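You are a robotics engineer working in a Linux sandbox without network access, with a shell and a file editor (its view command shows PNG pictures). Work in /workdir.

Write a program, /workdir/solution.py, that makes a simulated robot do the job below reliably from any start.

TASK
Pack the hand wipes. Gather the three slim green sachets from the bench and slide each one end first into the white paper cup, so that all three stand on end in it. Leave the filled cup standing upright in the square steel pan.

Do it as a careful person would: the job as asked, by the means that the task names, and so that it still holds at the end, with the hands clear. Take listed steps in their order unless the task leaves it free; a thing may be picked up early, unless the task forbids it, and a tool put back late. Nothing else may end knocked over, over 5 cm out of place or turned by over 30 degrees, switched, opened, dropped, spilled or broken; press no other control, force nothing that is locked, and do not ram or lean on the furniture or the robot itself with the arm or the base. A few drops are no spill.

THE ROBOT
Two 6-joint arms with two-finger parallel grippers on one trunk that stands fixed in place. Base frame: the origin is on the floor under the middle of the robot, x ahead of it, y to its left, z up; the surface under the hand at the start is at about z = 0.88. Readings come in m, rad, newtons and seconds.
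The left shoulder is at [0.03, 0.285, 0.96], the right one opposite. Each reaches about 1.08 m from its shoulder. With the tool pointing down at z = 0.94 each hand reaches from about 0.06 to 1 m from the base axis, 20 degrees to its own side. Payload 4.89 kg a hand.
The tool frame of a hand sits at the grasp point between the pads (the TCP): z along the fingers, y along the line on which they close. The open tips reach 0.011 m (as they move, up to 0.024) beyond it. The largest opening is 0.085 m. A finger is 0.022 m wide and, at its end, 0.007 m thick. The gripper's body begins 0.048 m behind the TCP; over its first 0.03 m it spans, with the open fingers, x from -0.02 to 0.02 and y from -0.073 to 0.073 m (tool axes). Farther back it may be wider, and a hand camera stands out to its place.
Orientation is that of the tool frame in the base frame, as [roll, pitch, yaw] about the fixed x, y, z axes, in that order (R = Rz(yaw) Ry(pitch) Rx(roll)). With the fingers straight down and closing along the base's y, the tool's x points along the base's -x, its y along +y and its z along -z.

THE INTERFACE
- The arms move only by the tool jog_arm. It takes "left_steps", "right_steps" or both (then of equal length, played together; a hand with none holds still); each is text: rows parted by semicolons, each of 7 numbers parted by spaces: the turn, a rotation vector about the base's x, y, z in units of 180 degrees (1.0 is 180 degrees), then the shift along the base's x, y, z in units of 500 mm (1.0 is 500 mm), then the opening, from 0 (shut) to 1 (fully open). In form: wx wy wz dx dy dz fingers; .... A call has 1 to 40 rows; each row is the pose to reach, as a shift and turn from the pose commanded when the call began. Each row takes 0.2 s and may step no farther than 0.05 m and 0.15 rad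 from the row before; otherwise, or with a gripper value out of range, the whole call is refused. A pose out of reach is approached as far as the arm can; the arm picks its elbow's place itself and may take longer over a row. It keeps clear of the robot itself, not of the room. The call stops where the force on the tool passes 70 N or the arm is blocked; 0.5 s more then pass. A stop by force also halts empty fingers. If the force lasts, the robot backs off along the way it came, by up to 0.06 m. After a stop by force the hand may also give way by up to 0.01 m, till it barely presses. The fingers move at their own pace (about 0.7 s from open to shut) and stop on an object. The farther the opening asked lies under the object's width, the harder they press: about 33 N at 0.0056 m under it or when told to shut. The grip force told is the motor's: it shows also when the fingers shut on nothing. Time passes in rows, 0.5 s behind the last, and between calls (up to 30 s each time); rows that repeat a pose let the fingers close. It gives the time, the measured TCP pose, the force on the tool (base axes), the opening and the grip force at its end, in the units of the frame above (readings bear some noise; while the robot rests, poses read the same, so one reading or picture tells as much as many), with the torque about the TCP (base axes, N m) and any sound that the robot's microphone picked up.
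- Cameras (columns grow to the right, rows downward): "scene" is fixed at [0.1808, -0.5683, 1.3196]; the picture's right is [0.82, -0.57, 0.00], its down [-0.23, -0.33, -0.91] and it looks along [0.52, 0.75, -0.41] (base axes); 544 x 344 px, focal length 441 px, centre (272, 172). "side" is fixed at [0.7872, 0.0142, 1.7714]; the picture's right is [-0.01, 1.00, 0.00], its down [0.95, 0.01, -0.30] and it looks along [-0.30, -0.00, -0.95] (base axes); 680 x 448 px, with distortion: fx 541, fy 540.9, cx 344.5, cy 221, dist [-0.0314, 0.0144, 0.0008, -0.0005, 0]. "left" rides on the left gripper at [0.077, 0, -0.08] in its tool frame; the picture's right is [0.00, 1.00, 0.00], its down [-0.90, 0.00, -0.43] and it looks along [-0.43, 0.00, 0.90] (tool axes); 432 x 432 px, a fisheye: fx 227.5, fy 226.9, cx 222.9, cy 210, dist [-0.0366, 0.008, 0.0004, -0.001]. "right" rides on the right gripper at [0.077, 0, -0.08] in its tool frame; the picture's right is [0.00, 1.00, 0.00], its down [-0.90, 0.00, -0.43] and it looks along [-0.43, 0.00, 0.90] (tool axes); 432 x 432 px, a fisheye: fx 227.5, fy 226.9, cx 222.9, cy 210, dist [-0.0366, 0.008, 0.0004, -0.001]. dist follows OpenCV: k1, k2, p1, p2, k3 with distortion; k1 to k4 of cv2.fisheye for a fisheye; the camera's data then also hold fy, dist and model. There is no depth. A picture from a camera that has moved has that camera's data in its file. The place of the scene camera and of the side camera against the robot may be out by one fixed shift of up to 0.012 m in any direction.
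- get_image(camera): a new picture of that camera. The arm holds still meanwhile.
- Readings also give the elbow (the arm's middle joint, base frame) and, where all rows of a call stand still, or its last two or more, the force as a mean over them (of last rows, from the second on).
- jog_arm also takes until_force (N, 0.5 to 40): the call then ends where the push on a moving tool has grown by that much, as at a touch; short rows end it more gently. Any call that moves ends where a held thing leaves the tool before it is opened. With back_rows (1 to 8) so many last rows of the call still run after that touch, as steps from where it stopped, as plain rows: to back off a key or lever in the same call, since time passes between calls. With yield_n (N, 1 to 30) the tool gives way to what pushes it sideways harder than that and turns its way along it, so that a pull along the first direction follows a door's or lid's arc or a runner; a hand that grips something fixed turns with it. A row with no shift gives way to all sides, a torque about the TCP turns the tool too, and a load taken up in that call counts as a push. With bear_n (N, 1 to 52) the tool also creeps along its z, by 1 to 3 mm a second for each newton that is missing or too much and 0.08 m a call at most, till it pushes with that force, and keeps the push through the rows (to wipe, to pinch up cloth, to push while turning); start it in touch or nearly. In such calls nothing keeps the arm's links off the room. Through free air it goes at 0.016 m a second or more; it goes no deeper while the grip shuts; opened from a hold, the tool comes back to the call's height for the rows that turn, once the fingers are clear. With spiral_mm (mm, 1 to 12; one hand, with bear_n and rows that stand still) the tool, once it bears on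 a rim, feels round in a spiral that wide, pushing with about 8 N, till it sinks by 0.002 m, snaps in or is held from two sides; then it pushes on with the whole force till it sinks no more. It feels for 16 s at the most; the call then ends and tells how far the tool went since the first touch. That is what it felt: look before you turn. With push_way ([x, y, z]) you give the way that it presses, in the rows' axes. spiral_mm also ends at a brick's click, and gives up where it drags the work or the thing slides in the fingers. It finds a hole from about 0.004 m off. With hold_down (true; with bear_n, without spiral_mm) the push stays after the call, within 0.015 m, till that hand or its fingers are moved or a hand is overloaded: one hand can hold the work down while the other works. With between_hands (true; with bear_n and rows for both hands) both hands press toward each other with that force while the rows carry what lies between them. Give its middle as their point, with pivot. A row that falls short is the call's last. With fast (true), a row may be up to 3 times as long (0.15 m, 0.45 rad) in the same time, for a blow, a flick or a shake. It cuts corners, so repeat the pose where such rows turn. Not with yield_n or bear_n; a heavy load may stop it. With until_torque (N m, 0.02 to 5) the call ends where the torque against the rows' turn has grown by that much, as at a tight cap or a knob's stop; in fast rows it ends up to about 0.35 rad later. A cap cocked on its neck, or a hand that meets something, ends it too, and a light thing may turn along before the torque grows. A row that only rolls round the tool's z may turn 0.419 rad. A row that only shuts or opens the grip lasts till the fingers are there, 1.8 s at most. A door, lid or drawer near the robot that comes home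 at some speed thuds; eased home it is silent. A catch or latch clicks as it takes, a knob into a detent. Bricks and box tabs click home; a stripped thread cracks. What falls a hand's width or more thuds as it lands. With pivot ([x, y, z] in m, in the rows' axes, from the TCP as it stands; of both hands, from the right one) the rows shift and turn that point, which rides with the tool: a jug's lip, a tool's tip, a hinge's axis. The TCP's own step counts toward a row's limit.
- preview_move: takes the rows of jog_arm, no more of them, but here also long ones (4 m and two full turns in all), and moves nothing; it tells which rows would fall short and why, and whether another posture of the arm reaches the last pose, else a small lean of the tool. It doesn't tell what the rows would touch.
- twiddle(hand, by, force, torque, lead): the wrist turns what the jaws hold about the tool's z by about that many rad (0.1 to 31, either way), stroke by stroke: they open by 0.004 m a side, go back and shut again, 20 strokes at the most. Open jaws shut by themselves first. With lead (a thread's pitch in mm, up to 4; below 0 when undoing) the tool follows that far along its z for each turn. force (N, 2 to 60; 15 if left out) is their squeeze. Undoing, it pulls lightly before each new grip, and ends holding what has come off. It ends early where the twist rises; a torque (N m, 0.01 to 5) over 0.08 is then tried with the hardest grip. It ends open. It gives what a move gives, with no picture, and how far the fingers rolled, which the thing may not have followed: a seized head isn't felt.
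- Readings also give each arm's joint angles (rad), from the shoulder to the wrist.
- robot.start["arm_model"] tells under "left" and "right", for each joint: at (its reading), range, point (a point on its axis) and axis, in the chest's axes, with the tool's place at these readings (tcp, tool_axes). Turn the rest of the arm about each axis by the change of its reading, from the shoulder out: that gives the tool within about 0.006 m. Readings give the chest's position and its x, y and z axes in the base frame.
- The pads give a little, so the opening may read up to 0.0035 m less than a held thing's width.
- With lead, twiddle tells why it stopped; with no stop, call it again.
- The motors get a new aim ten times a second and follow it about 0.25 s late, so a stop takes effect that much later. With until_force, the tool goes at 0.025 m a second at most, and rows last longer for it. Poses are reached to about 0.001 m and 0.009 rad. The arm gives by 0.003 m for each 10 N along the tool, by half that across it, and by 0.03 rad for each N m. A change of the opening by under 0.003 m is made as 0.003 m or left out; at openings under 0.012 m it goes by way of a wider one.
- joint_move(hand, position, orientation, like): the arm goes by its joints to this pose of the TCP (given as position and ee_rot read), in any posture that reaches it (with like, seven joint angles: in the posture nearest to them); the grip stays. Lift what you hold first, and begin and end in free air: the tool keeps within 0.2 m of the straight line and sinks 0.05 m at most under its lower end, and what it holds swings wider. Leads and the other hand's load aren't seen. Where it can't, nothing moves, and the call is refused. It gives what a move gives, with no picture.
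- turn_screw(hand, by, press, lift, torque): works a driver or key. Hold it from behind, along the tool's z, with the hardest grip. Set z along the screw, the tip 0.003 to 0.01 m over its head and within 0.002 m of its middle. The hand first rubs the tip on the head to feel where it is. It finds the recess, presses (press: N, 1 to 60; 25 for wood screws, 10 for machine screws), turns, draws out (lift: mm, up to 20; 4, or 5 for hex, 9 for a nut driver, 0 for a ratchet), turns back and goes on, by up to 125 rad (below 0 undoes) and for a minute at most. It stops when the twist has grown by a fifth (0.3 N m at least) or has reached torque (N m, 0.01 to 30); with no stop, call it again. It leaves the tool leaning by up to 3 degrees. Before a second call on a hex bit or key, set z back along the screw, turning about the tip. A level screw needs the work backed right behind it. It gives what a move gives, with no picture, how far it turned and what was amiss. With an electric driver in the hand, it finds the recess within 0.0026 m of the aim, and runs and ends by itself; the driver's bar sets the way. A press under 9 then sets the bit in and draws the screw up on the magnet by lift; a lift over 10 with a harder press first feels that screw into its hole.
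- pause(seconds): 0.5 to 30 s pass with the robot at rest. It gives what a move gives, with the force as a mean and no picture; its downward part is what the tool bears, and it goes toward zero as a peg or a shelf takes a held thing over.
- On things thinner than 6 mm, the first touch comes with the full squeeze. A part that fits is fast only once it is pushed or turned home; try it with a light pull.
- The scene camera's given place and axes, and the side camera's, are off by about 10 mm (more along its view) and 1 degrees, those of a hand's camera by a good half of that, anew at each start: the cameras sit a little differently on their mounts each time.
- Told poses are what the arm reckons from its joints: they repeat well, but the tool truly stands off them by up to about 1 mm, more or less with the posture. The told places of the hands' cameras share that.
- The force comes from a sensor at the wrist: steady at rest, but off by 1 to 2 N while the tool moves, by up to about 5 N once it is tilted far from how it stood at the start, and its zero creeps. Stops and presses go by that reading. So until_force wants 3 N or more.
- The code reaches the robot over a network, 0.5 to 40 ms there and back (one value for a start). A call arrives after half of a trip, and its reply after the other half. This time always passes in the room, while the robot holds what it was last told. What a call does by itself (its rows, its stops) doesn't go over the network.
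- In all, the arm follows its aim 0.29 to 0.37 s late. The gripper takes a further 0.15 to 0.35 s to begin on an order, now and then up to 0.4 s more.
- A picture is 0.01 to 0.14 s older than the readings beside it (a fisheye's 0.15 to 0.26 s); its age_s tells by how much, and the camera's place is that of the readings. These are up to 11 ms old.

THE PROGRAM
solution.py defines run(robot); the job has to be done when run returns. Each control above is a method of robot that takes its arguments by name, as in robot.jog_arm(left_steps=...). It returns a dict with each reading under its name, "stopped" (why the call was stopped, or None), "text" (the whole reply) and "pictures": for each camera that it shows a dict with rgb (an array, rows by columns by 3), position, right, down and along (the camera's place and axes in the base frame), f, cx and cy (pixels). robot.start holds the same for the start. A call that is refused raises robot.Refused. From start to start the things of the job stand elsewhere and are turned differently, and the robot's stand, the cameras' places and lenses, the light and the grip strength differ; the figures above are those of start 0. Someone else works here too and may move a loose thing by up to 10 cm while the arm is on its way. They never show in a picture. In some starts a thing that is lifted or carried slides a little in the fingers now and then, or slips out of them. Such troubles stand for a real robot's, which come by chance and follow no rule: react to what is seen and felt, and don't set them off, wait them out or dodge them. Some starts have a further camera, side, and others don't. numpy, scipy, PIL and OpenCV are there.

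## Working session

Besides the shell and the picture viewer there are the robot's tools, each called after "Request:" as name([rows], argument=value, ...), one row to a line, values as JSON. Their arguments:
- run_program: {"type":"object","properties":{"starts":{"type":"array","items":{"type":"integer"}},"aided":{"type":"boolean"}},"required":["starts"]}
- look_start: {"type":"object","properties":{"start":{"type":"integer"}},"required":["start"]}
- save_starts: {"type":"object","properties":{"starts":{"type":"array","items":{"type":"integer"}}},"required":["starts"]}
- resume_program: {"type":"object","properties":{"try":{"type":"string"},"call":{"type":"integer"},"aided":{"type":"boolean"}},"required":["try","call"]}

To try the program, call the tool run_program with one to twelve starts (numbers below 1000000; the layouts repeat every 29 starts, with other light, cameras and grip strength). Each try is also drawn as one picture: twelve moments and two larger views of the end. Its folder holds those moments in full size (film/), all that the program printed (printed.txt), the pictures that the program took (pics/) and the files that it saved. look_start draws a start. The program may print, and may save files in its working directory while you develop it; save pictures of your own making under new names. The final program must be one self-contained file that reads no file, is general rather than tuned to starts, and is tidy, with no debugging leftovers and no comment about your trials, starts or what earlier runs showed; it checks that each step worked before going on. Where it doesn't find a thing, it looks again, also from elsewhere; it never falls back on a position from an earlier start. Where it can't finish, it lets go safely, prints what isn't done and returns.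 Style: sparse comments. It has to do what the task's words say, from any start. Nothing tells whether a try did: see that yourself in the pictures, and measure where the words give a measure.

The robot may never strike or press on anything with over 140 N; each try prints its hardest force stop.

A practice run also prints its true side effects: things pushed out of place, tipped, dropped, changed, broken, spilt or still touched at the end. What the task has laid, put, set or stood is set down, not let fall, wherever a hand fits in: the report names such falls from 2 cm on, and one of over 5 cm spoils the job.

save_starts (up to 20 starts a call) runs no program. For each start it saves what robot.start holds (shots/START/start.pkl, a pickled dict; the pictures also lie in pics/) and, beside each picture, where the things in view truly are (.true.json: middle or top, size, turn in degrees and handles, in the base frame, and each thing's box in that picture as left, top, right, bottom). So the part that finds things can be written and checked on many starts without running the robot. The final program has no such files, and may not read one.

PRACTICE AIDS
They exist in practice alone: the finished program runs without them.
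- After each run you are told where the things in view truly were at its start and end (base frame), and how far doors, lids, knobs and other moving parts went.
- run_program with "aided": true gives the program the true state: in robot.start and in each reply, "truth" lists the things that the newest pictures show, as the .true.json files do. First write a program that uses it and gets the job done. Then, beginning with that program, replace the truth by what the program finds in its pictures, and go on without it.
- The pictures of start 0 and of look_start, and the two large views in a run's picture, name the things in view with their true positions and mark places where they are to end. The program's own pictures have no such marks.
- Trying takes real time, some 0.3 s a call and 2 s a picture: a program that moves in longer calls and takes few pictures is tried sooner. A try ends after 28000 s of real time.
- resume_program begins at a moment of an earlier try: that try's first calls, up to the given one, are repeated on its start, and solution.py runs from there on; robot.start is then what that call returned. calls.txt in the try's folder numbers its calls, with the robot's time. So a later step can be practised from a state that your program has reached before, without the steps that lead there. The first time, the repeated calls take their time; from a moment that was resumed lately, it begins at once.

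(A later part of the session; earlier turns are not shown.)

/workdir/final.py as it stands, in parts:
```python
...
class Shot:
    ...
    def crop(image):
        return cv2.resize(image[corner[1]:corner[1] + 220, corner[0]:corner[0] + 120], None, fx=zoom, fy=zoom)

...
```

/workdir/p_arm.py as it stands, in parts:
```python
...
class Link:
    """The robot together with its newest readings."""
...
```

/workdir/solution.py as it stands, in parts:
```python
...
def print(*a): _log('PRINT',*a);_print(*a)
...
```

```bash
cd /workdir && for d in runs/010_*; do echo == $d; grep -E "grip|PRINT|fit_hold|feel" $d/log.txt | cut -c1-170; done | head -330
```

```text
== runs/010_start121
  67.6 feel (0.0006, [0.6, -1.9, 0.2], '')
  69.2 feel (0.0009, [1.1, -2.2, 0.2], '')
  71.0 feel (0.0055, [0.8, -1.6, 0.4], 'stopped in row 6 (left hand): the force on the tool changed by as much')
  72.8 grip (0.036, 0.041, 18.3)
  83.8 fit_hold (48.7, array([ 0.007, -0.002]), 0.78)
  92.0 feel (0.0005, [0.1, -1.8, 1.3], '')
  93.8 grip (0.044, 0.0429, 0.1)
  97.0 grip (0.032, 0.041, 31.3)
  97.0 PRINT Looking again: the sachet doesn't sink into the cup.
 114.0 feel (0.0023, [0.6, -2.4, 0.8], 'stopped in row 23 (left hand): the force on the tool changed by as muc')
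 115.9 grip (0.052, 0.0519, 0.1)
 156.9 feel (0.0005, [0.4, -1.8, 0.2], '')
 158.6 feel (0.0005, [0.1, -1.7, 0.1], '')
 160.5 feel (0.0054, [0.1, -2.0, 0.4], 'stopped in row 7 (left hand): the force on the tool changed by as much')
 162.5 grip (0.036, 0.041, 18.6)
 173.5 fit_hold (44.4, array([ 0.004, -0.001]), 0.87)
 181.8 feel (0.0009, [0.4, -1.9, 0.6], '')
 183.6 grip (0.044, 0.0437, 0.1)
 186.4 grip (0.032, 0.032, 0.0)
 204.7 feel (0.0003, [0.2, -1.7, 0.0], '')
 206.3 feel (0.0002, [0.4, -2.0, 0.0], '')
 208.3 feel (0.0055, [0.1, -2.0, 0.0], 'stopped in row 7 (left hand): the force on the tool changed by as much')
 210.1 grip (0.036, 0.041, 18.4)
 221.1 fit_hold (50.9, array([ 0.0085, -0.002 ]), 0.74)
 229.4 feel (0.0007, [-0.2, -1.9, 2.4], '')
 231.1 grip (0.044, 0.041, 0.0)
 233.7 grip (0.032, 0.041, 29.2)
 233.7 PRINT Looking again: the sachet doesn't sink into the cup.
 250.6 feel (0.0023, [0.1, -2.2, 0.4], 'stopped in row 23 (left hand): the force on the tool changed by as muc')
 252.4 grip (0.052, 0.0519, 0.1)
 294.2 feel (0.0004, [0.5, -2.0, -0.1], '')
 295.9 feel (0.0008, [0.5, -2.0, 0.0], '')
 297.8 feel (0.0057, [0.3, -2.0, 0.9], 'stopped in row 7 (left hand): the force on the tool changed by as much')
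 300.2 grip (0.036, 0.041, 18.5)
 311.2 fit_hold (43.7, array([ 0.004, -0.001]), 0.86)
 319.6 feel (0.0009, [0.5, -1.5, 0.2], '')
 321.4 grip (0.044, 0.0433, 0.0)
 324.1 grip (0.032, 0.032, 0.1)
 342.3 feel (0.0002, [0.5, -2.1, 0.1], '')
 344.0 feel (0.0005, [-0.4, -1.8, 0.2], '')
 345.9 feel (0.0055, [0.4, -1.5, 0.1], 'stopped in row 7 (left hand): the force on the tool changed by as much')
 347.7 grip (0.036, 0.041, 18.3)
 358.8 fit_hold (44.4, array([ 0.004, -0.001]), 0.83)
 367.2 feel (0.0003, [0.3, -2.0, 0.0], '')
 369.0 grip (0.044, 0.0437, 0.0)
 371.6 grip (0.032, 0.032, 0.1)
 420.4 feel (0.0005, [-0.2, -1.7, 0.3], '')
 422.4 grip (0.068, 0.0714, 11.1)
 436.1 feel (0.0003, [-1.0, -3.4, 0.8], '')
 438.6 feel (0.0076, [-0.7, -3.1, 1.3], 'stopped in row 10 (left hand): the force on the tool changed by as muc')
 440.6 grip (0.085, 0.085, 0.0)
== runs/010_start124
  71.3 feel (0.0003, [-0.9, -0.5, 0.0], '')
  73.1 feel (0.0004, [-0.4, -0.9, 0.8], '')
  75.0 feel (0.0055, [-0.7, -0.1, 1.4], 'stopped in row 7 (left hand): the force on the tool changed by as much')
  77.2 grip (0.036, 0.0408, 18.6)
  88.7 fit_hold (45.9, array([ 0.007, -0.002]), 0.83)
  97.2 feel (0.0005, [-1.3, -0.6, 0.4], '')
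  99.3 grip (0.044, 0.0437, 0.0)
 102.2 grip (0.032, 0.0319, 0.1)
 121.1 feel (0.0004, [-1.1, 0.0, 0.4], '')
 122.9 feel (0.0007, [-1.5, -0.7, 0.5], '')
 124.9 feel (0.0056, [-0.6, -0.5, 1.4], 'stopped in row 7 (left hand): the force on the tool changed by as much')
 127.0 grip (0.036, 0.0408, 18.2)
 138.5 fit_hold (44.4, array([ 0.007, -0.001]), 0.84)
 147.1 feel (0.0012, [-1.2, -0.2, 2.6], '')
 148.8 grip (0.044, 0.0444, 0.9)
 151.6 grip (0.032, 0.0319, 0.1)
 170.6 feel (0.0005, [-0.7, -0.3, 0.1], '')
 172.4 feel (0.0003, [-1.0, -0.6, 1.0], '')
 174.3 feel (0.0055, [-0.4, -0.2, 1.3], 'stopped in row 7 (left hand): the force on the tool changed by as much')
 176.4 grip (0.036, 0.0408, 18.2)
 188.0 fit_hold (44.4, array([ 0.007, -0.001]), 0.82)
 196.6 feel (0.0015, [-0.7, -0.3, 2.6], '')
 198.1 grip (0.044, 0.0444, 0.9)
 201.0 grip (0.032, 0.0319, 0.0)
 242.7 feel (0.0004, [0.4, -0.9, -0.1], '')
 245.3 grip (0.068, 0.0732, 14.1)
 261.2 feel (0.001, [0.5, -0.6, 0.1], '')
 263.5 feel (0.0107, [0.2, -0.8, 1.5], 'stopped in row 9 (left hand): the force on the tool changed by as much')
 265.5 grip (0.085, 0.0852, 0.2)
== runs/010_start125
  72.2 feel (0.0003, [0.9, 1.0, 0.0], '')
  74.0 feel (0.0005, [0.9, 0.7, -0.6], '')
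  75.9 feel (0.0051, [1.1, 0.5, 1.0], 'stopped in row 7 (left hand): the force on the tool changed by as much')
  78.0 grip (0.036, 0.0408, 18.9)
  89.2 fit_hold (44.4, array([ 0.007, -0.003]), 0.8)
  97.6 feel (0.0005, [1.5, 0.8, 2.8], '')
  99.5 grip (0.044, 0.0436, 0.0)
 102.3 grip (0.032, 0.032, 0.1)
 120.8 feel (0.0002, [0.8, 1.0, -0.5], '')
 122.6 feel (0.0004, [0.6, 0.9, -0.1], '')
 124.5 feel (0.0052, [0.6, 0.6, 0.8], 'stopped in row 7 (left hand): the force on the tool changed by as much')
 126.5 grip (0.036, 0.0408, 19.4)
 137.6 fit_hold (44.4, array([ 0.0055, -0.003 ]), 0.78)
 146.3 feel (0.0038, [0.6, 0.6, -0.1], 'stopped in row 22 (left hand): the force on the tool changed by as muc')
 148.2 grip (0.044, 0.0439, 0.1)
 151.0 grip (0.032, 0.032, 0.1)
 169.3 feel (0.0006, [0.6, 0.9, 0.0], '')
 171.0 feel (0.0003, [0.6, 0.8, 0.2], '')
 173.0 feel (0.0052, [0.9, 0.4, 0.8], 'stopped in row 7 (left hand): the force on the tool changed by as much')
 175.3 grip (0.036, 0.0408, 18.6)
 186.5 fit_hold (44.4, array([ 0.0055, -0.003 ]), 0.74)
 195.2 feel (0.0026, [0.9, 1.2, 0.3], 'stopped in row 22 (left hand): the force on the tool changed by as muc')
 197.3 grip (0.044, 0.0439, 0.1)
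 200.1 grip (0.032, 0.032, 0.1)
 249.4 feel (0.0002, [0.4, 0.2, 0.0], '')
 251.5 grip (0.068, 0.0732, 16.1)
 265.7 feel (0.0005, [0.6, 1.1, -0.4], '')
 268.2 feel (0.0107, [1.0, 0.4, 1.0], 'stopped in row 10 (left hand): the force on the tool changed by as muc')
 270.2 grip (0.085, 0.0848, 0.1)
== runs/010_start128
  66.5 feel (0.0006, [0.5, -0.7, 1.0], '')
  68.2 feel (0.0007, [0.4, -1.2, 0.6], '')
  69.9 feel (0.0055, [1.4, -1.0, 1.9], 'stopped in row 6 (left hand): the force on the tool changed by as much')
  71.7 grip (0.036, 0.0409, 24.8)
  82.6 fit_hold (45.1, array([ 0.007, -0.002]), 0.83)
  90.8 feel (0.0004, [0.8, -1.7, 1.1], '')
  92.6 grip (0.044, 0.0427, 0.1)
  95.5 grip (0.032, 0.0409, 42.5)
  95.5 PRINT Looking again: the sachet doesn't sink into the cup.
 112.4 feel (0.0022, [0.4, -0.4, 1.7], 'stopped in row 23 (left hand): the force on the tool changed by as muc')
 114.2 grip (0.052, 0.0514, 0.1)
 155.5 feel (0.0005, [1.1, -1.5, 1.0], '')
 157.2 feel (0.0006, [0.4, -0.6, 0.6], '')
 159.0 feel (0.0053, [0.4, -1.1, 1.8], 'stopped in row 6 (left hand): the force on the tool changed by as much')
 161.0 grip (0.036, 0.0409, 24.5)
 171.9 fit_hold (44.4, array([ 0.007, -0.001]), 0.85)
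 180.2 feel (0.0008, [0.5, -1.8, 0.2], '')
 182.1 grip (0.044, 0.0437, 0.0)
 184.7 grip (0.032, 0.0318, 0.2)
 202.8 feel (0.0011, [1.1, -1.5, 0.7], '')
 204.5 feel (0.0011, [1.2, -1.0, 0.8], '')
 206.3 feel (0.0053, [1.3, -1.3, 1.9], 'stopped in row 7 (left hand): the force on the tool changed by as much')
 208.3 grip (0.036, 0.0409, 24.3)
 219.2 fit_hold (48.0, array([ 0.007, -0.001]), 0.81)
 227.8 feel (0.0016, [0.7, -1.1, 1.1], 'stopped in row 22 (left hand): the force on the tool changed by as muc')
 229.6 grip (0.044, 0.0441, 0.1)
 232.1 grip (0.032, 0.0318, 0.1)
 250.0 feel (0.0009, [0.2, -0.9, 0.5], '')
 251.7 feel (0.0007, [0.7, -0.7, 0.9], '')
 253.5 feel (0.0054, [0.8, -1.4, 1.4], 'stopped in row 7 (left hand): the force on the tool changed by as much')
 255.6 grip (0.036, 0.0409, 24.9)
 266.4 fit_hold (48.7, array([ 0.007, -0.001]), 0.74)
 274.9 feel (0.0003, [0.8, -0.7, 0.3], '')
 276.5 grip (0.044, 0.0441, 0.1)
 279.1 grip (0.032, 0.0318, 0.0)
 327.4 feel (0.0004, [0.4, -0.8, 0.4], '')
 329.4 grip (0.068, 0.0724, 16.8)
 342.8 feel (0.0006, [0.8, -0.9, -0.1], '')
 345.1 feel (0.0108, [0.5, -0.3, 0.8], 'stopped in row 9 (left hand): the force on the tool changed by as much')
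 347.0 grip (0.085, 0.0851, 0.0)
== runs/010_start129
  69.8 feel (0.0003, [-1.5, -2.5, 1.0], '')
  71.6 feel (0.0004, [-2.5, -2.4, 1.6], '')
  73.6 feel (0.0055, [-1.2, -2.0, 2.1], 'stopped in row 7 (left hand): the force on the tool changed by as much')
  75.7 grip (0.036, 0.0409, 29.2)
  86.9 fit_hold (44.4, array([0.0085, 0.    ]), 0.88)
  95.1 feel (0.0004, [-2.6, -2.4, 1.3], '')
  96.8 grip (0.044, 0.0439, 0.7)
  99.6 grip (0.032, 0.032, 0.1)
 118.1 feel (0.0009, [-2.1, -2.2, 1.9], '')
 119.8 feel (0.0008, [-2.3, -2.3, 2.2], '')
 121.8 feel (0.0053, [-1.3, -2.9, 3.0], 'stopped in row 7 (left hand): the force on the tool changed by as much')
 123.9 grip (0.036, 0.0409, 26.9)
 135.1 fit_hold (46.6, array([0.007, 0.   ]), 0.82)
 143.5 feel (0.0005, [-2.6, -2.1, 1.4], '')
 145.2 grip (0.044, 0.0439, 0.5)
 148.0 grip (0.032, 0.032, 0.0)
 166.5 feel (0.0003, [-2.4, -2.7, 1.1], '')
 168.3 feel (0.0004, [-2.1, -2.4, 1.9], '')
 170.2 feel (0.0052, [-2.4, -2.3, 1.9], 'stopped in row 7 (left hand): the force on the tool changed by as much')
 172.3 grip (0.036, 0.0409, 26.0)
 183.4 fit_hold (44.4, array([0.0055, 0.    ]), 0.84)
 192.0 feel (0.0009, [-2.5, -2.9, 1.2], '')
 193.9 grip (0.044, 0.0439, 0.0)
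 196.7 grip (0.032, 0.032, 0.1)
 245.3 feel (0.001, [-2.3, -2.5, 0.6], '')
 247.4 grip (0.068, 0.0719, 18.9)
 260.8 feel (0.0007, [-2.3, -2.2, 0.3], '')
 263.2 feel (0.0105, [-1.5, -2.7, 1.6], 'stopped in row 10 (left hand): the force on the tool changed by as muc')
 265.2 grip (0.085, 0.0851, 0.0)
== runs/010_start130
  71.6 feel (0.0004, [-1.7, 0.6, 1.6], '')
  73.4 feel (0.0004, [-1.1, 0.3, 1.6], '')
  75.3 feel (0.0049, [-1.0, 0.7, 2.0], 'stopped in row 7 (left hand): the force on the tool changed by as much')
  77.4 grip (0.036, 0.0409, 19.2)
  88.7 fit_hold (44.4, array([0.007, 0.   ]), 0.88)
  97.1 feel (0.0007, [-1.1, 0.8, 1.0], '')
  99.2 grip (0.044, 0.0444, 0.4)
 102.0 grip (0.032, 0.0318, 0.1)
 121.4 feel (0.0005, [-1.4, 0.5, 1.5], '')
 123.2 feel (0.0005, [-1.2, 0.9, 1.3], '')
 125.0 feel (0.0049, [-0.8, 0.5, 2.2], 'stopped in row 7 (left hand): the force on the tool changed by as much')
 127.0 grip (0.036, 0.0409, 19.4)
 138.2 fit_hold (48.0, array([0.0085, 0.    ]), 0.79)
 146.5 feel (0.0008, [-1.2, 0.2, 1.3], '')
 148.2 grip (0.044, 0.0441, 0.1)
 151.0 grip (0.032, 0.0318, 0.0)
 169.7 feel (0.0007, [-1.2, 0.8, 1.5], '')
 171.5 feel (0.0006, [-1.3, 0.8, 1.6], '')
 173.5 feel (0.0046, [-0.8, 0.7, 2.5], 'stopped in row 7 (left hand): the force on the tool changed by as much')
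 175.6 grip (0.036, 0.0409, 19.4)
 186.9 fit_hold (44.4, array([0.007, 0.   ]), 0.87)
 195.3 feel (0.001, [-0.9, 0.6, 1.0], '')
 197.2 grip (0.044, 0.0441, 0.1)
 200.0 grip (0.032, 0.0318, 0.0)
 249.4 feel (0.0005, [-0.9, 0.5, 1.3], '')
 251.3 grip (0.068, 0.0724, 11.2)
 264.9 feel (0.0009, [-0.6, 0.2, 0.3], '')
 267.4 feel (0.0104, [-0.6, 0.1, -0.2], 'stopped in row 10 (left hand): the force on the tool changed by as muc')
 269.5 grip (0.085, 0.0851, 0.0)
== runs/010_start131
  71.0 feel (0.0005, [0.7, -0.8, -1.1], '')
  72.7 feel (0.0004, [0.8, -0.4, -1.1], '')
  74.6 feel (0.0053, [1.0, -0.6, -0.3], 'stopped in row 7 (left hand): the force on the tool changed by as much')
  77.3 grip (0.036, 0.0407, 20.9)
  88.4 fit_hold (43.7, array([ 0.0025, -0.001 ]), 0.83)
  96.9 feel (0.0007, [0.5, -0.1, -1.3], '')
  98.6 grip (0.044, 0.0433, 0.1)
 101.3 grip (0.032, 0.0321, 0.1)
 119.7 feel (0.0004, [0.6, -0.8, -1.0], '')
 121.4 feel (0.0001, [0.7, -0.6, -0.5], '')
 123.3 feel (0.0053, [0.9, -0.3, -0.4], 'stopped in row 7 (left hand): the force on the tool changed by as much')
 126.2 grip (0.036, 0.0407, 20.6)
 137.2 fit_hold (44.4, array([ 0.007, -0.002]), 0.81)
 145.6 feel (0.0006, [0.6, -0.9, -0.6], '')
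 151.9 grip (0.044, 0.0435, 0.1)
 154.6 grip (0.032, 0.0321, 0.0)
 173.0 feel (0.0004, [0.9, -0.6, -0.9], '')
 174.7 feel (0.0006, [0.7, -0.6, -0.9], '')
 176.6 feel (0.0052, [0.9, -1.1, -0.8], 'stopped in row 7 (left hand): the force on the tool changed by as much')
 179.1 grip (0.036, 0.0407, 21.5)
 190.2 fit_hold (49.4, array([ 0.004, -0.001]), 0.71)
 198.8 feel (0.0004, [0.6, -0.6, -0.8], '')
 200.9 grip (0.044, 0.0433, 0.1)
 203.6 grip (0.032, 0.0321, 0.1)
 243.1 feel (0.0007, [0.9, -0.5, 0.0], '')
 245.0 grip (0.068, 0.0715, 5.5)
 259.5 feel (0.0005, [0.5, -0.4, -0.8], '')
 261.9 feel (0.0106, [0.7, -0.7, -1.1], 'stopped in row 10 (left hand): the force on the tool changed by as muc')
 263.9 grip (0.085, 0.0853, 0.1)
== runs/010_start132
  70.7 feel (0.0005, [-1.0, 0.4, 0.3], '')
  72.5 feel (0.0005, [-1.2, 0.6, 0.0], '')
  74.4 feel (0.0054, [-1.2, 0.6, 0.3], 'stopped in row 7 (left hand): the force on the tool changed by as much')
  76.5 grip (0.036, 0.0406, 16.6)
  87.4 fit_hold (44.4, array([ 0.0055, -0.001 ]), 0.82)
  96.3 feel (0.0021, [-1.6, -0.4, 1.3], 'stopped in row 22 (left hand): the force on the tool changed by as muc')
  98.0 grip (0.044, 0.0442, 0.5)
 100.8 grip (0.032, 0.032, 0.1)
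 119.5 feel (0.0005, [-1.2, 0.5, -0.3], '')
 121.3 feel (0.0002, [-1.0, 0.5, -0.2], '')
 123.1 feel (0.0056, [-1.0, 0.3, 0.6], 'stopped in row 6 (left hand): the force on the tool changed by as much')
 125.0 grip (0.036, 0.0406, 16.5)
 135.9 fit_hold (47.3, array([ 0.0055, -0.001 ]), 0.79)
 144.3 feel (0.0003, [-1.2, -0.6, 0.2], '')
 146.0 grip (0.044, 0.0435, 0.1)
 149.0 grip (0.032, 0.032, 0.1)
 167.0 feel (0.0006, [-0.7, 0.6, -0.3], '')
 168.8 feel (0.0004, [-1.2, 0.3, 0.5], '')
 170.7 feel (0.0053, [-0.7, -0.1, 0.8], 'stopped in row 7 (left hand): the force on the tool changed by as much')
 172.8 grip (0.036, 0.0406, 17.0)
 183.6 fit_hold (39.4, array([ 0.007, -0.002]), 0.87)
 192.0 feel (0.0004, [-1.3, -0.4, 0.2], '')
 193.7 grip (0.044, 0.0435, 0.1)
 196.5 grip (0.032, 0.032, 0.0)
 236.8 feel (0.0001, [-2.1, -1.0, -0.2], '')
 238.7 grip (0.068, 0.071, 9.5)
 255.2 feel (0.0002, [-2.4, -0.5, -1.6], '')
 257.6 feel (0.0102, [-1.9, -0.7, -0.4], 'stopped in row 10 (left hand): the force on the tool changed by as muc')
 259.7 grip (0.085, 0.0851, 0.1)
```

```bash
cd /workdir && ls runs/010_start121 && cut -c1-150 runs/010_start121/calls.txt | sed -n 36,70p; grep -n "" runs/010_start121/log.txt | sed -n 25,60p | cut -c1-200; cat build.sh; cat summ.py
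```

```text
calls.txt
film
film.png
log.txt
pics
printed.txt
rec.pkl
solution.py
36 72.8 s jog_arm
37 74.2 s jog_arm
38 75.8 s jog_arm
39 77.2 s jog_arm
40 83.8 s jog_arm
41 83.8 s get_image
42 86.1 s jog_arm
43 86.1 s get_image
44 87.0 s jog_arm
45 92.0 s jog_arm
46 93.8 s jog_arm
47 94.6 s jog_arm
48 97.0 s jog_arm
49 99.0 s jog_arm
50 106.6 s jog_arm
51 108.6 s jog_arm
52 114.0 s jog_arm
53 115.9 s jog_arm
54 118.1 s jog_arm
55 119.9 s jog_arm
56 121.7 s jog_arm
57 125.3 s jog_arm
58 125.3 s get_image
59 128.3 s jog_arm
60 128.3 s get_image
61 131.0 s jog_arm
62 131.0 s get_image
63 137.1 s jog_arm
64 137.1 s get_image
65 139.9 s jog_arm
66 139.9 s get_image
67 142.4 s jog_arm
68 142.4 s get_image
69 150.0 s jog_arm
70 152.0 s jog_arm
25:  51.8 fit_rim ('pan', array([0.6508, 0.2936, 3.0309]), 0.34, 6)
26:  51.8 fit_sachets ([[0.5804, -0.1308, -0.0029], [0.5801, -0.2211, 0.0023], [0.5805, -0.0412, -0.0017]], array([0.85, 0.84, 0.75]), 6, '')
27:  51.8 cheapest ('a sachet', 0.03, 'left', [array([ 0.5804, -0.1308, -0.0029]), 0.7504915783575618, array([0.  , 0.  , 0.11])])
28:  62.7 look 14 pick left
29:  62.7 fit_sachets ([[0.5797, -0.1307, -0.0042]], array([1.]), 1, '')
30:  67.6 feel (0.0006, [0.6, -1.9, 0.2], '')
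31:  67.6 look 15 pick left
32:  67.6 fit_sachets ([[0.5778, -0.1308, -0.0075]], array([1.]), 1, '')
33:  69.2 feel (0.0009, [1.1, -2.2, 0.2], '')
34:  71.0 feel (0.0055, [0.8, -1.6, 0.4], 'stopped in row 6 (left hand): the force on the tool changed by as much')
35:  72.8 grip (0.036, 0.041, 18.3)
36:  83.8 look 16 watch_sachet left
37:  83.8 fit_hold (48.7, array([ 0.007, -0.002]), 0.78)
38:  83.8 fit_rim ('cup', array([0.7782, 0.0218, 0.    ]), 0.65, 1)
39:  86.1 look 17 insert left
40:  86.1 fit_rim ('cup', array([0.7792, 0.0202, 0.    ]), 0.55, 1)
41:  92.0 feel (0.0005, [0.1, -1.8, 1.3], '')
42:  93.8 grip (0.044, 0.0429, 0.1)
43:  97.0 grip (0.032, 0.041, 31.3)
44:  97.0 PRINT Looking again: the sachet doesn't sink into the cup.
45: 114.0 feel (0.0023, [0.6, -2.4, 0.8], 'stopped in row 23 (left hand): the force on the tool changed by as muc')
46: 115.9 grip (0.052, 0.0519, 0.1)
47: 125.3 look 18 survey left
48: 128.3 look 19 survey left
49: 131.0 look 20 survey left
50: 137.1 look 21 survey left
51: 139.9 look 22 survey left
52: 142.4 look 23 survey left
53: 142.4 fit_rim ('cup', array([0.7786, 0.021 , 0.    ]), 0.46, 6)
54: 142.4 fit_rim ('cup', array([0.804 , 0.0956, 0.    ]), 0.15, 6)
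55: 142.4 fit_rim ('cup', array([0.7644, 0.0268, 0.    ]), 0.16, 6)
56: 142.4 fit_rim ('cup', array([0.8218, 0.1626, 0.    ]), 0.12, 6)
57: 142.4 fit_rim ('pan', array([0.6308, 0.2958, 3.0369]), 0.69, 6)
58: 142.4 fit_rim ('pan', array([0.611 , 0.2982, 3.0189]), 0.37, 6)
59: 142.4 fit_rim ('pan', array([0.6506, 0.2936, 3.0249]), 0.34, 6)
60: 142.4 fit_sachets ([[0.5833, -0.1312, -0.0055], [0.5802, -0.2209, 0.0033], [0.5804, -0.0411, -0.0017]], array([0.85, 0.85, 0.76]), 6, '')
cd /workdir; cat p_head.py p_arm.py p_plan.py p_see.py p_see2.py p_job.py > final.py
if [ "$1" = final ]; then cp final.py solution.py; else cat final.py x_dev.py > solution.py; fi
python3 -m py_compile solution.py && python3 -m pyflakes final.py 2>/dev/null; wc -l solution.py
import sys,glob,re
for d in sorted(glob.glob('runs/%s_*'%sys.argv[1]),key=lambda d:int(d.split('start')[1])):
    L=open(d+'/log.txt').read().split('\n');n=int(d.split('start')[1])
    sc=lambda l:float(l.split('), ')[-1].split(',')[0])
    def rims(kind,multi): return [(float(l.split()[0]),sc(l)) for l in L if "fit_rim ('%s'"%kind in l and l.endswith(', 1)')!=multi]
    def tops(x):
        t0=x[0][0];y=sorted([s for t,s in x if t==t0],reverse=True);return '%.2f/%.2f'%(y[0],y[1])
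    def best(x):
        b={}
        for t,s in x: b[t]=max(b.get(t,0),s)
        return list(b.values())
    cal=[re.search(r'array\(\[([^\]]*)\]\)',l).group(1).replace(' ','') for l in L if 'fit_sachets' in l and not l.endswith("'')")]
    one=[float(re.search(r'array\(\[([^\]]*)\]\)',l).group(1)) for l in L if 'fit_sachets' in l and l.endswith("1, '')")]
    cost=[(l.split(', ')[1],l.split(', ')[2][1]) for l in L if 'cheapest' in l]
    pit=[l.split('(')[1].split(',')[0][:2] for l in L if 'fit_hold' in l]
    try: print(n,n%29,'cal',cal[-1],'cup',tops(rims('cup',True)),'pan',tops(rims('pan',True)),'1v sach %.2f cup %.2f'%(min(one),min(best(rims('cup',False)))),'pan',best(rims('pan',False)),'pitch',*pit,'cost',*[a+b for a,b in cost],'green',*[l.split()[-1][:4] for l in L if 'green_inside' in l])
    except Exception as e: print(n,'?',e)
```

```bash
cd /workdir && cat p_see.py p_see2.py
```

```text
# ---------------------------------------------------------------- pictures

class Shot:
    """A hand camera's picture. `mount` holds the camera's shift and turn from its told place."""

    def __init__(self, picture, mount, p, R, opening):
        self.picture, self.mount, self.p, self.R = picture, mount, p, R
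        self.axes = np.column_stack([picture[k] for k in ("right", "down", "along")])
        rgb = picture["rgb"].astype(np.float32)
        plain = rgb[(rgb.min(2) > 50) & (rgb.max(2) < 240)]
        if len(plain) > 100:
            grey = np.median(plain / plain.mean(1, keepdims=True), axis=0)
            unclipped = np.clip((255 - rgb.max(2, keepdims=True)) / 25, 0, 1)
            rgb = rgb / (1 + (grey - 1) * unclipped).astype(np.float32)
        red, green, blue = cv2.split(cv2.GaussianBlur(rgb, (0, 0), 0.6))
        self.light = np.log((red + green + blue) / 3 + 20)
        self.tint = (green - red) / (green + 25)
        self.mint = np.minimum(self.tint, 3 * np.minimum(blue - red - 0.1 * (green - red), green - blue + 8) / (green + 25))
        self.face = 3 * green - 2 * red
        self.slope = np.dstack([cv2.Sobel(self.light, cv2.CV_32F, 1, 0), cv2.Sobel(self.light, cv2.CV_32F, 0, 1)]) / 8
        self.free = self.lens_mask()
        for corners in hand_boxes(opening):
            self.hide(corners @ R.T + p)

    def lens_mask(self):
        rows, cols = self.light.shape
        y, x = np.mgrid[:rows, :cols]
        inside = np.hypot(x - self.picture["cx"], y - self.picture["cy"]) < 0.97 * self.picture["f"]
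        return (inside & (x > 2) & (y > 2) & (x < cols - 3) & (y < rows - 3)).astype(np.float32)

    def hide(self, corners):
        """Mask the convex body with these corners."""
        f = np.linspace(0, 1, 5)[:, None, None, None]
        points = (corners[:, None] * f + corners[None] * (1 - f)).reshape(-1, 3)
        hull = cv2.convexHull(np.round(self.project(points)).astype(np.int32))
        cv2.fillConvexPoly(self.free, hull, 0)
        cv2.polylines(self.free, [hull], True, 0, 5)

    def place(self, mount=None):
        mount = self.mount if mount is None else mount
        return self.picture["position"] + self.axes @ mount[:3], self.axes @ turn(mount[3:])

    def project(self, points, mount=None):
        origin, axes = self.place(mount)
        q = (points - origin) @ axes
        off = np.hypot(q[..., 0], q[..., 1]) + 1e-9
        angle = np.minimum(np.arctan2(off, q[..., 2]), 1.5)
        k1, k2, k3, k4 = self.picture["dist"]
        a2 = angle ** 2
        scale = angle * (1 + a2 * (k1 + a2 * (k2 + a2 * (k3 + a2 * k4)))) / off
        return np.stack([self.picture["f"] * scale * q[..., 0] + self.picture["cx"],
                         self.picture["fy"] * scale * q[..., 1] + self.picture["cy"]], axis=-1)

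    def normals(self, points, outward):
        """Pixels of points on an edge, and the picture's directions across that edge."""
        pixels = self.project(points)
        along = unit(self.project(points + 1e-4 * outward[..., 1, :]) - pixels + 1e-12)
        across = np.stack([along[..., 1], -along[..., 0]], axis=-1)
        side = np.sum(across * (self.project(points + 1e-4 * outward[..., 0, :]) - pixels), axis=-1)
        return pixels, across * np.where(side < 0, -1, 1)[..., None]


def hand_boxes(opening):
    half, tip = opening / 2, tip_reach(opening)
    spans = [(0.011, half, half + 0.008, tip - 0.038, tip), (0.014, half + 0.004, half + 0.03, tip - 0.068, tip - 0.04),
             (0.009, half + 0.004, half + 0.016, tip - 0.05, tip - 0.016), (0.02, half - 0.004, half + 0.016, -0.06, tip - 0.056),
             (0.02, half / 2 - 0.002, 0.075, -0.12, -0.055), (0.036, 0.0, 0.04, -0.13, -0.072),
             (0.02, 0.0, 0.04, -0.13, -0.062)]
    return [np.array([(a * x, s * y, z) for a in (1, -1) for y in (y0, y1) for z in (z0, z1)])
            for x, y0, y1, z0, z1 in spans for s in (1, -1)]


def sample(image, pixels):
    flat = np.ascontiguousarray(pixels, np.float32).reshape(-1, 2)
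    sheet = np.pad(flat, ((0, -len(flat) % 512), (0, 0))).reshape(-1, 512, 2)
    values = cv2.remap(image, sheet, None, cv2.INTER_LINEAR, borderMode=cv2.BORDER_CONSTANT)
    return values.reshape(-1, *image.shape[2:])[:len(flat)].reshape(pixels.shape[:-1] + image.shape[2:])


def plane_grid(box, step, z):
    x, y = np.meshgrid(np.arange(box[0], box[1], step), np.arange(box[2], box[3], step), indexing="ij")
    return np.dstack([x, y, np.full_like(x, z)])


def box_round(centre, reach):
    return centre[0] - reach, centre[0] + reach, centre[1] - reach, centre[1] + reach


def correlate(image, kernel):
    return cv2.filter2D(image.astype(np.float32), -1, kernel.astype(np.float32), borderType=cv2.BORDER_CONSTANT)


def sachet_axes(azimuth):
    return np.column_stack([heading(azimuth), heading(azimuth + np.pi / 2), UP])


def face_outline():
    """Points round a sachet's upper face about its middle, each with its outward and lengthwise direction."""
    points, ways = [], []
    for s in (1, -1):
        for u in np.linspace(-0.038, 0.038, 12):
            points.append((u, s * SACHET_W / 2, SACHET_T))
            ways.append([(0, s, 0), (1, 0, 0)])
        for v in np.linspace(-0.016, 0.016, 8):
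            points.append((s * SACHET_L / 2, v, SACHET_T))
            ways.append([(s, 0, 0), (0, 1, 0)])
    return np.array(points), np.array(ways, float)


def find_sachets(shots, box):
    """Rough places (x, y, azimuth) of sachets lying flat in a box of the bench, the clearest first."""
    step = 0.003
    grid = plane_grid(box, step, BENCH_Z + SACHET_T)
    total, seen = 0.0, 0.0
    for shot in shots:
        pixels = shot.project(grid)
        free = sample(shot.free, pixels) > 0.99
        total, seen = total + free * np.clip((sample(shot.mint, pixels) - 0.03) / 0.06, 0, 1), seen + free
    green = total / np.maximum(seen, 1)
    cells = plane_grid(box_round((0, 0), 0.0601) + np.array([0.0001, 0, 0.0001, 0]), step, 0)
    azimuths, scores = rad(np.arange(-90, 90, 7.5)), []
    for azimuth in azimuths:
        u, v = np.abs(np.moveaxis((cells @ sachet_axes(azimuth))[..., :2], -1, 0))
        inside = (u < SACHET_L / 2 - 0.006) & (v < SACHET_W / 2)
        around = (u < SACHET_L / 2 + 0.006) & (v < SACHET_W / 2 + 0.009) & ~inside
        scores.append(correlate(green, inside / inside.sum() - 0.7 * around / around.sum()))
    scores, found = np.array(scores), []
    while scores.max() > 0.3 and len(found) < 6:
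        k, i, j = np.unravel_index(scores.argmax(), scores.shape)
        found.append(np.array([*grid[i, j, :2], azimuths[k]]))
        u, v = np.abs(np.moveaxis(((grid - grid[i, j]) @ sachet_axes(azimuths[k]))[..., :2], -1, 0))
        scores[:, (u < 0.07) & (v < 0.034)] = 0
    return found


def match_panel(shot, sachet):
    """A sachet's outline, shifted along the bench to where its green panel stands out most, and that contrast."""
    points, axes = face_outline()[0], sachet_axes(sachet[2])
    middles = plane_grid(box_round(sachet, 0.027), 0.002, BENCH_Z).reshape(-1, 1, 3)
    inner, outer = (shot.project((points * scale) @ axes.T + middles) for scale in ((0.76, 0.8, 1), (1.06, 1.25, 1)))
    free = np.minimum(sample(shot.free, inner), sample(shot.free, outer))
    contrast = ((np.clip(sample(shot.tint, inner), 0, 0.15) - np.clip(sample(shot.tint, outer), 0, 0.15)) * free).mean(1)
    return points @ axes.T + middles[contrast.argmax()], contrast.max() / 0.15


def fit_sachets(shots, sachets, calibrate=False):
    """Fit lying sachets to their edges, and with `calibrate` the camera's mount too.

    Gives the places and, for each, the share of its outline that was found there.
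    """
    points, ways = face_outline()
    count, mount = len(sachets), shots[0].mount

    def outlines(x):
        return np.vstack([points @ sachet_axes(s[2]).T + at_height(s, BENCH_Z) for s in x[:3 * count].reshape(-1, 3)])

    def misses(x):
        world, trial = outlines(x), x[3 * count:] if calibrate else mount
        return np.array([np.sum((shot.project(world, trial) - at) * across, axis=1) * good
                         for shot, (at, across, good, _) in zip(shots, edges)])

    def residuals(x):
        return np.r_[misses(x).ravel(), (x - start) / leeway]

    x = np.r_[np.ravel(sachets), mount if calibrate else []]
    start = np.r_[x[:3 * count], np.zeros(6 * calibrate)]
    leeway = np.r_[[0.02, 0.02, 0.5] * count, [0.004] * 3 * calibrate, [0.007] * 3 * calibrate]
    for stage, reach in enumerate((10, 8, 6, 4, 2.5)):
        offsets, edges = np.arange(-reach - 0.5, reach + 0.6, 0.25), []
        turned = np.vstack([ways @ sachet_axes(s[2]).T for s in x[:3 * count].reshape(-1, 3)])
        for shot in shots:
            pixels, across = shot.normals(outlines(x), turned)
            if stage == 0:
                matched, contrast = zip(*(match_panel(shot, sachet) for sachet in sachets))
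                edges.append((shot.project(np.vstack(matched)), across, np.repeat(contrast, len(points)) > 0.4, None))
                continue
            track = pixels[:, None] + across[:, None] * offsets[:, None]
            fall = -ndimage.gaussian_filter1d(sample(shot.face, track), 2.5, axis=1, order=1, mode="nearest") * 4
            best = fall[:, 2:-2].argmax(1) + 2
            visible = sample(shot.free, track).min(1) > 0.99
            good = visible & (fall[np.arange(len(best)), best] > 8)
            edges.append((pixels + across * offsets[best, None], across, good, visible))
        x = least_squares(residuals, x, loss="cauchy", f_scale=reach / 5, x_scale=leeway, max_nfev=25).x
        if calibrate:
            mount[:] = x[3 * count:]
    hits = (np.abs(misses(x)) < 1.2) & np.array([e[2] for e in edges])
    shown = np.array([e[3] for e in edges]).reshape(len(shots), count, -1).sum((0, 2))
    share = hits.reshape(len(shots), count, -1).sum((0, 2)) / np.maximum(shown, 0.75 * len(points))
    return list(x[:3 * count].reshape(-1, 3)), share


def outline_ways(points):
    """Outward and lengthwise directions of a level outline that runs anticlockwise."""
    along = unit(np.roll(points, -1, 0) - np.roll(points, 1, 0))
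    return np.stack([np.cross(along, UP), along], axis=1)


def cup_rim(z):
    return [ring((0, 0), r, z, 72) for r in (CUP_R - CUP_LIP, CUP_R)]


def pan_rim(z=BENCH_Z + PAN_H):
    return [pan_outline((0, 0, 0), inset, z) for inset in (PAN_LIP, 0)]


def find_rims(shots, box, rim, yaws, step, count):
    """Rough places (x, y, yaw) in a box where edges follow the outlines of a level rim."""
    half = int(np.ceil(np.linalg.norm(rim[1][:, :2], axis=1).max() / step)) + 1
    grid = plane_grid(np.array(box) + np.array([-1, 1, -1, 1]) * half * step, step, rim[0][0, 2])
    field = np.zeros((3, *grid.shape[:2]))
    for shot in shots:
        pixels = shot.project(grid)
        free = sample(shot.free, pixels) > 0.99
        gx, gy = np.gradient(sample(shot.light, pixels))
        size = gx ** 2 + gy ** 2 + (10 * step) ** 2
        field += free * np.array([(gx ** 2 - gy ** 2) / size, 2 * gx * gy / size, np.ones_like(size)])
    scores = []
    for yaw in yaws:
        kernel = np.zeros((3, 2 * half + 1, 2 * half + 1))
        for outline in rim:
            points = outline @ turn(UP * yaw).T
            nx, ny = outline_ways(points)[:, 0, :2].T
            i, j = np.round(points[:, :2] / step).astype(int).T + half
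            for layer, values in zip(kernel, (nx ** 2 - ny ** 2, 2 * nx * ny, 1.0)):
                np.add.at(layer, (i, j), values / (2 * len(points)))
        a, b, seen = (correlate(f, cv2.GaussianBlur(k, (0, 0), 0.6)) for f, k in zip(field, kernel))
        scores.append(((a + b) / np.maximum(seen, 0.45 * len(shots)))[half:-half, half:-half])
    scores, grid, found = np.array(scores), grid[half:-half, half:-half], []
    for _ in range(count):
        k, i, j = np.unravel_index(scores.argmax(), scores.shape)
        found.append(np.array([*grid[i, j, :2], yaws[k]]))
        scores[:, np.linalg.norm(grid - grid[i, j], axis=2) < 0.025] = -1
    return found


def rim_scores(shots, rim, place, shifts):
    """How well a rim, brighter than the inside that it bounds, fits at each shift from a place."""
    inner, outer = (outline @ turn(UP * place[2]).T + at_height(place, 0) for outline in rim)
    points, ways = np.vstack([inner, outer]), np.vstack([outline_ways(inner), outline_ways(outer)])
    total, seen = 0.0, 0.0
    for shot in shots:
        pixels, across = shot.normals(points, ways)
        free = ndimage.minimum_filter1d(sample(shot.free, pixels), 3, mode="wrap") > 0.99
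        slope = sample(shot.slope, shot.project(points + shifts[:, None]))
        rise, size = np.sum(slope * across, axis=-1), np.linalg.norm(slope, axis=-1)
        rise[:, len(inner):] = np.abs(rise[:, len(inner):])
        aligned = (2 * np.maximum(rise, 0) ** 2 - size ** 2) / (size + 1e-6)
        total = total + (np.maximum(aligned, -0.3 * size) / (size + 0.03) * free).mean(1)
        seen += free.mean()
    return total / max(seen, 0.4 * len(shots))


def fit_rim(shots, rim, place, reach=0.006, turning=False):
    """The best place for a rim near a rough one, and its score."""
    place = np.array(place, float)
    for span in (reach, reach / 5):
        shifts = plane_grid(box_round((0, 0), span) + np.array([0, 1e-6, 0, 1e-6]), span / 6, 0).reshape(-1, 3)
        yaws = place[2] + (np.linspace(-1, 1, 7) * span * 15 if turning else np.zeros(1))
        scores = np.array([rim_scores(shots, rim, (*place[:2], yaw), shifts) for yaw in yaws])
        k, i = np.unravel_index(scores.argmax(), scores.shape)
        place = np.array([*(place[:2] + shifts[i, :2]), yaws[k]])
    return place, scores.max()


def held_corners(shot, hold):
    origin, axes = hold_frame(hold)
    corners = np.array(list(product((0, SACHET_L), (-SACHET_W / 2, SACHET_W / 2), (0, SACHET_T))))
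    return (origin + corners @ axes.T) @ shot.R.T + shot.p


def fit_hold(shot, hold):
    """How the sachet sits in the fingers, near an expected hold, and the green share of that outline."""
    zoom = 3
    centre = np.round(shot.project(shot.p + 0.02 * shot.R[:, 2])).astype(int)
    corner = np.maximum(centre - (60, 110), 0)

    def crop(image):
        return cv2.resize(image[corner[1]:corner[1] + 220, corner[0]:corner[0] + 120], None, fx=zoom, fy=zoom)

    free = crop(shot.free)
    lit = crop(np.clip((shot.tint - 0.02) / 0.1, 0, 1) * (shot.light > np.log(60)))
    sums = np.cumsum(np.dstack([(lit - 0.5) * free, free]), axis=1)
    rows = np.arange(len(free))

    def overlap(trial):
        pixels = (shot.project(held_corners(shot, trial)) - corner + 0.5) * zoom - 0.5
        a = cv2.convexHull(pixels.astype(np.float32))[:, 0]
        b = np.roll(a, 1, axis=0)
        f = (rows[:, None] - a[:, 1]) / (b[:, 1] - a[:, 1] + 1e-6)
        cuts = np.where((f >= 0) & (f <= 1), a[:, 0] + f * (b[:, 0] - a[:, 0]), np.nan)
        inside = ~np.isnan(cuts).all(1)
        left, right = (np.clip(np.round(end(cuts[inside], axis=1)), 0, free.shape[1] - 1).astype(int)
                       for end in (np.nanmin, np.nanmax))
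        return (sums[rows[inside], right] - sums[rows[inside], left]).sum(0) / zoom ** 2

    def score(trial):
        return overlap(trial)[0] - np.sum(((trial - hold) / (0.04, 0.001, 0.0007)) ** 2)

    best = np.array(hold, float)
    for spans, counts in (((0.6, 0.009, 0.003), (25, 7, 3)), ((0.05, 0.003, 0.002), (9, 5, 5))):
        steps = np.meshgrid(*(np.linspace(-s, s, n) for s, n in zip(spans, counts)))
        best = max(best + np.stack(steps, axis=-1).reshape(-1, 3), key=score)
    green, area = overlap(best)
    return best, 0.5 + green / max(area, 150)


def find_cup(shots, box):
    rim = cup_rim(BENCH_Z + CUP_H)
    return max((fit_rim(shots, rim, rough) for rough in find_rims(shots, box, rim, [0.0], 0.002, 4)), key=lambda f: f[1])


def find_pan(shots, box):
    places = find_rims(shots, box, pan_rim(), rad(np.arange(0, 180, 6)), 0.003, 3)
    return max((fit_rim(shots, pan_rim(), rough, turning=True) for rough in places), key=lambda f: f[1])


def green_inside(shot, cup, rim_z):
    """The green share of the cup's mouth."""
    disc = np.vstack([ring(cup, r, rim_z, int(2500 * r)) for r in np.arange(0.002, CUP_BORE, 0.002)])
    pixels = shot.project(disc)
    return np.mean((sample(shot.tint, pixels) > 0.08) * sample(shot.free, pixels))


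def find_clutter(shots, box):
    """Points over the bench that lie on an edge in every picture that shows them."""
    points = np.vstack([plane_grid(box, 0.005, z).reshape(-1, 3) for z in BENCH_Z + np.arange(0.03, 0.14, 0.005)])
    seen = np.zeros(len(points))
    for shot in shots:
        smooth = (np.linalg.norm(shot.slope, axis=2) < 0.035).astype(np.uint8)
        pixels, distance = shot.project(points), np.linalg.norm(points - shot.place()[0], axis=1)
        free = sample(shot.free, pixels) > 0.99
        keep = ~free | (sample(cv2.distanceTransform(smooth, cv2.DIST_L2, 3), pixels) < 0.5 / distance - 0.5)
        points, seen = points[keep], (seen + free)[keep]
    return points[seen >= 4]
```

```bash
cd /workdir && cat > exp2.py <<'EOF'

def run(robot):
    from PIL import Image
    link=Link(robot); 
    link.now={**link.now}
    print(sorted(link.now.keys()))
    def pics(tag):
        for c in ('left','scene','side'):
            try:
                r=robot.get_image(camera=c); Image.fromarray(r['pictures'][c]['rgb']).save(f'e_{tag}_{c}.png')
            except Exception as e: print(c,e)
    def show(tag,r): print(tag,r['t'],r['left_position'],r['left_gripper_width'],r['left_finger_force'],r['left_ft_force'],r['left_moment'],r['stopped'])
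    def jog(dz,o,n=4): return robot.jog_arm(left_steps='; '.join([f'0 0 0 0 0 {dz/0.5} {o/0.085}']*n))
    pics('a')
    show('rel',jog(0,0.044)); pics('b')
    show('wait',robot.pause(seconds=1))
    show('up',jog(0.005,0.044)); pics('c')
    show('wait',robot.pause(seconds=1))
    show('open',jog(0.0,0.047)); pics('d')
EOF
cat p_head.py p_arm.py exp2.py > solution.py
```

```text
(no output)
```

Request:
resume_program(try="010_start121", call=45)

```text
start 121: the program ran to its end; ended at 101 s after 17 calls; force stops 0; side effects: wipes cup is still touched; picture: runs/011_start121/film.png
truly, at the start (base frame, m): wipe sachet middle [0.581, -0.22, 0.882], turned -90.0 degrees; wipes cup top [0.779, 0.022, 0.886], turned -46.0 degrees; wipe sachet middle [0.581, -0.04, 0.882], turned -90.0 degrees; wipe sachet middle [0.581, -0.13, 0.882], turned -90.0 degrees; paper cup middle [0.779, 0.022, 0.934], turned -46.0 degrees; steel pan top [0.632, 0.296, 0.884], turned 174.0 degrees; steel food pan middle [0.632, 0.296, 0.93], turned 174.0 degrees; dinner plate middle [0.895, -0.38, 0.892], turned -90.0 degrees; supplies cabinet drawer middle [0.737, -0.315, 0.744], slid to 0.0 (shut 0.0, open 0.475); fork middle [0.942, -0.188, 0.883], turned -88.0 degrees; fork middle [0.95, -0.222, 0.883], turned -93.0 degrees; mug middle [0.82, -0.6, 0.927], turned -130.0 degrees
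truly, at the end (base frame, m): wipe sachet middle [0.581, -0.22, 0.882], turned -90.0 degrees; wipes cup top [0.778, 0.024, 0.886], turned -46.0 degrees; wipe sachet middle [0.581, -0.04, 0.882], turned -90.0 degrees; wipe sachet middle [0.791, 0.02, 0.935], turned 89.0 degrees; paper cup middle [0.778, 0.023, 0.934], turned -46.0 degrees; steel pan top [0.632, 0.296, 0.884], turned 174.0 degrees; fork middle [0.942, -0.188, 0.883], turned -88.0 degrees; steel food pan middle [0.632, 0.296, 0.93], turned 174.0 degrees; top utensil cabinet drawer middle [0.738, 0.215, 0.749], slid to 0.0 (shut 0.0, open 0.475); steel mixing bowl middle [1.08, -0.09, 0.942], turned -90.0 degrees; fork middle [0.95, -0.222, 0.883], turned -93.0 degrees; dish rack middle [1.05, 0.29, 0.943], turned -90.0 degrees; dish brush middle [0.615, -0.67, 0.9], turned -90.0 degrees; supplies cabinet drawer middle [0.737, -0.315, 0.744], slid to 0.0 (shut 0.0, open 0.475); dinner plate middle [0.895, -0.38, 0.892], turned -90.0 degrees; second utensil cabinet drawer middle [0.738, 0.215, 0.612], slid to 0.0 (shut 0.0, open 0.475)
truly, parts that move: supplies cabinet drawer slides from 0 (shut) to 475 (open) mm: 0 at the start, 0 to 0 on the way, 0 at the end; top utensil cabinet drawer slides from 0 (shut) to 475 (open) mm: 0 at the start, 0 to 0 on the way, 0 at the end; second utensil cabinet drawer slides from 0 (shut) to 475 (open) mm: 0 at the start, 0 to 0 on the way, 0 at the end
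['arm_model', 'chest axes', 'chest position', "left joints allow a turn about the tool's z of", 'left_ee_rot', 'left_elbow', 'left_finger_force', 'left_ft_force', 'left_gripper_width', 'left_joint angles', 'left_moment', 'left_position', 'pictures', 'right_ee_rot', 'right_elbow', 'right_finger_force', 'right_ft_force', 'right_gripper_width', 'right_joint angles', 'right_moment', 'right_position', 'stopped', 't', 'text']
rel 94.2 [0.7731, 0.0203, 1.0025] 0.0429 0.1 [0.4, -2.3, 0.1] [0.29, 0.05, 0.26] None
wait 96.1 [0.7731, 0.0203, 1.0025] 0.0433 0.0 [0.4, -2.0, 0.3] [0.26, 0.05, 0.24] None
up 97.5 [0.7732, 0.0203, 1.0068] 0.0433 0.0 [0.6, -1.5, -0.1] [0.21, 0.06, 0.17] None
wait 99.4 [0.7732, 0.0204, 1.0069] 0.0441 0.0 [0.4, -1.4, 0.0] [0.21, 0.03, 0.18] None
open 100.8 [0.7732, 0.0204, 1.0069] 0.0472 0.2 [0.5, -1.4, 0.3] [0.2, 0.06, 0.17] None
```

```bash
cd /workdir && ls runs/011_start121 && python3 -c "
from PIL import Image
import glob,numpy as np
d='runs/011_start121/'
ims=[]
for t in 'abcd':
    im=Image.open(d+f'e_{t}_left.png').crop((140,120,300,330)).resize((400,525),Image.LANCZOS); ims.append(im)
W=Image.new('RGB',(1600,1050))
for i,im in enumerate(ims): W.paste(im,(400*i,0))
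import pickle
for i,t in enumerate('abcd'):
    im=Image.open(d+f'e_{t}_scene.png'); print(im.size)
    W.paste(im.resize((400,int(400*im.size[1]/im.size[0]))),(400*i,525))
W.save('v/a.png')
"
```

```text
calls.txt
e_a_left.png
e_a_scene.png
e_a_side.png
e_b_left.png
e_b_scene.png
e_b_side.png
e_c_left.png
e_c_scene.png
e_c_side.png
e_d_left.png
e_d_scene.png
e_d_side.png
film
film.png
pics
printed.txt
solution.py
(544, 344)
(544, 344)
(544, 344)
(544, 344)
```

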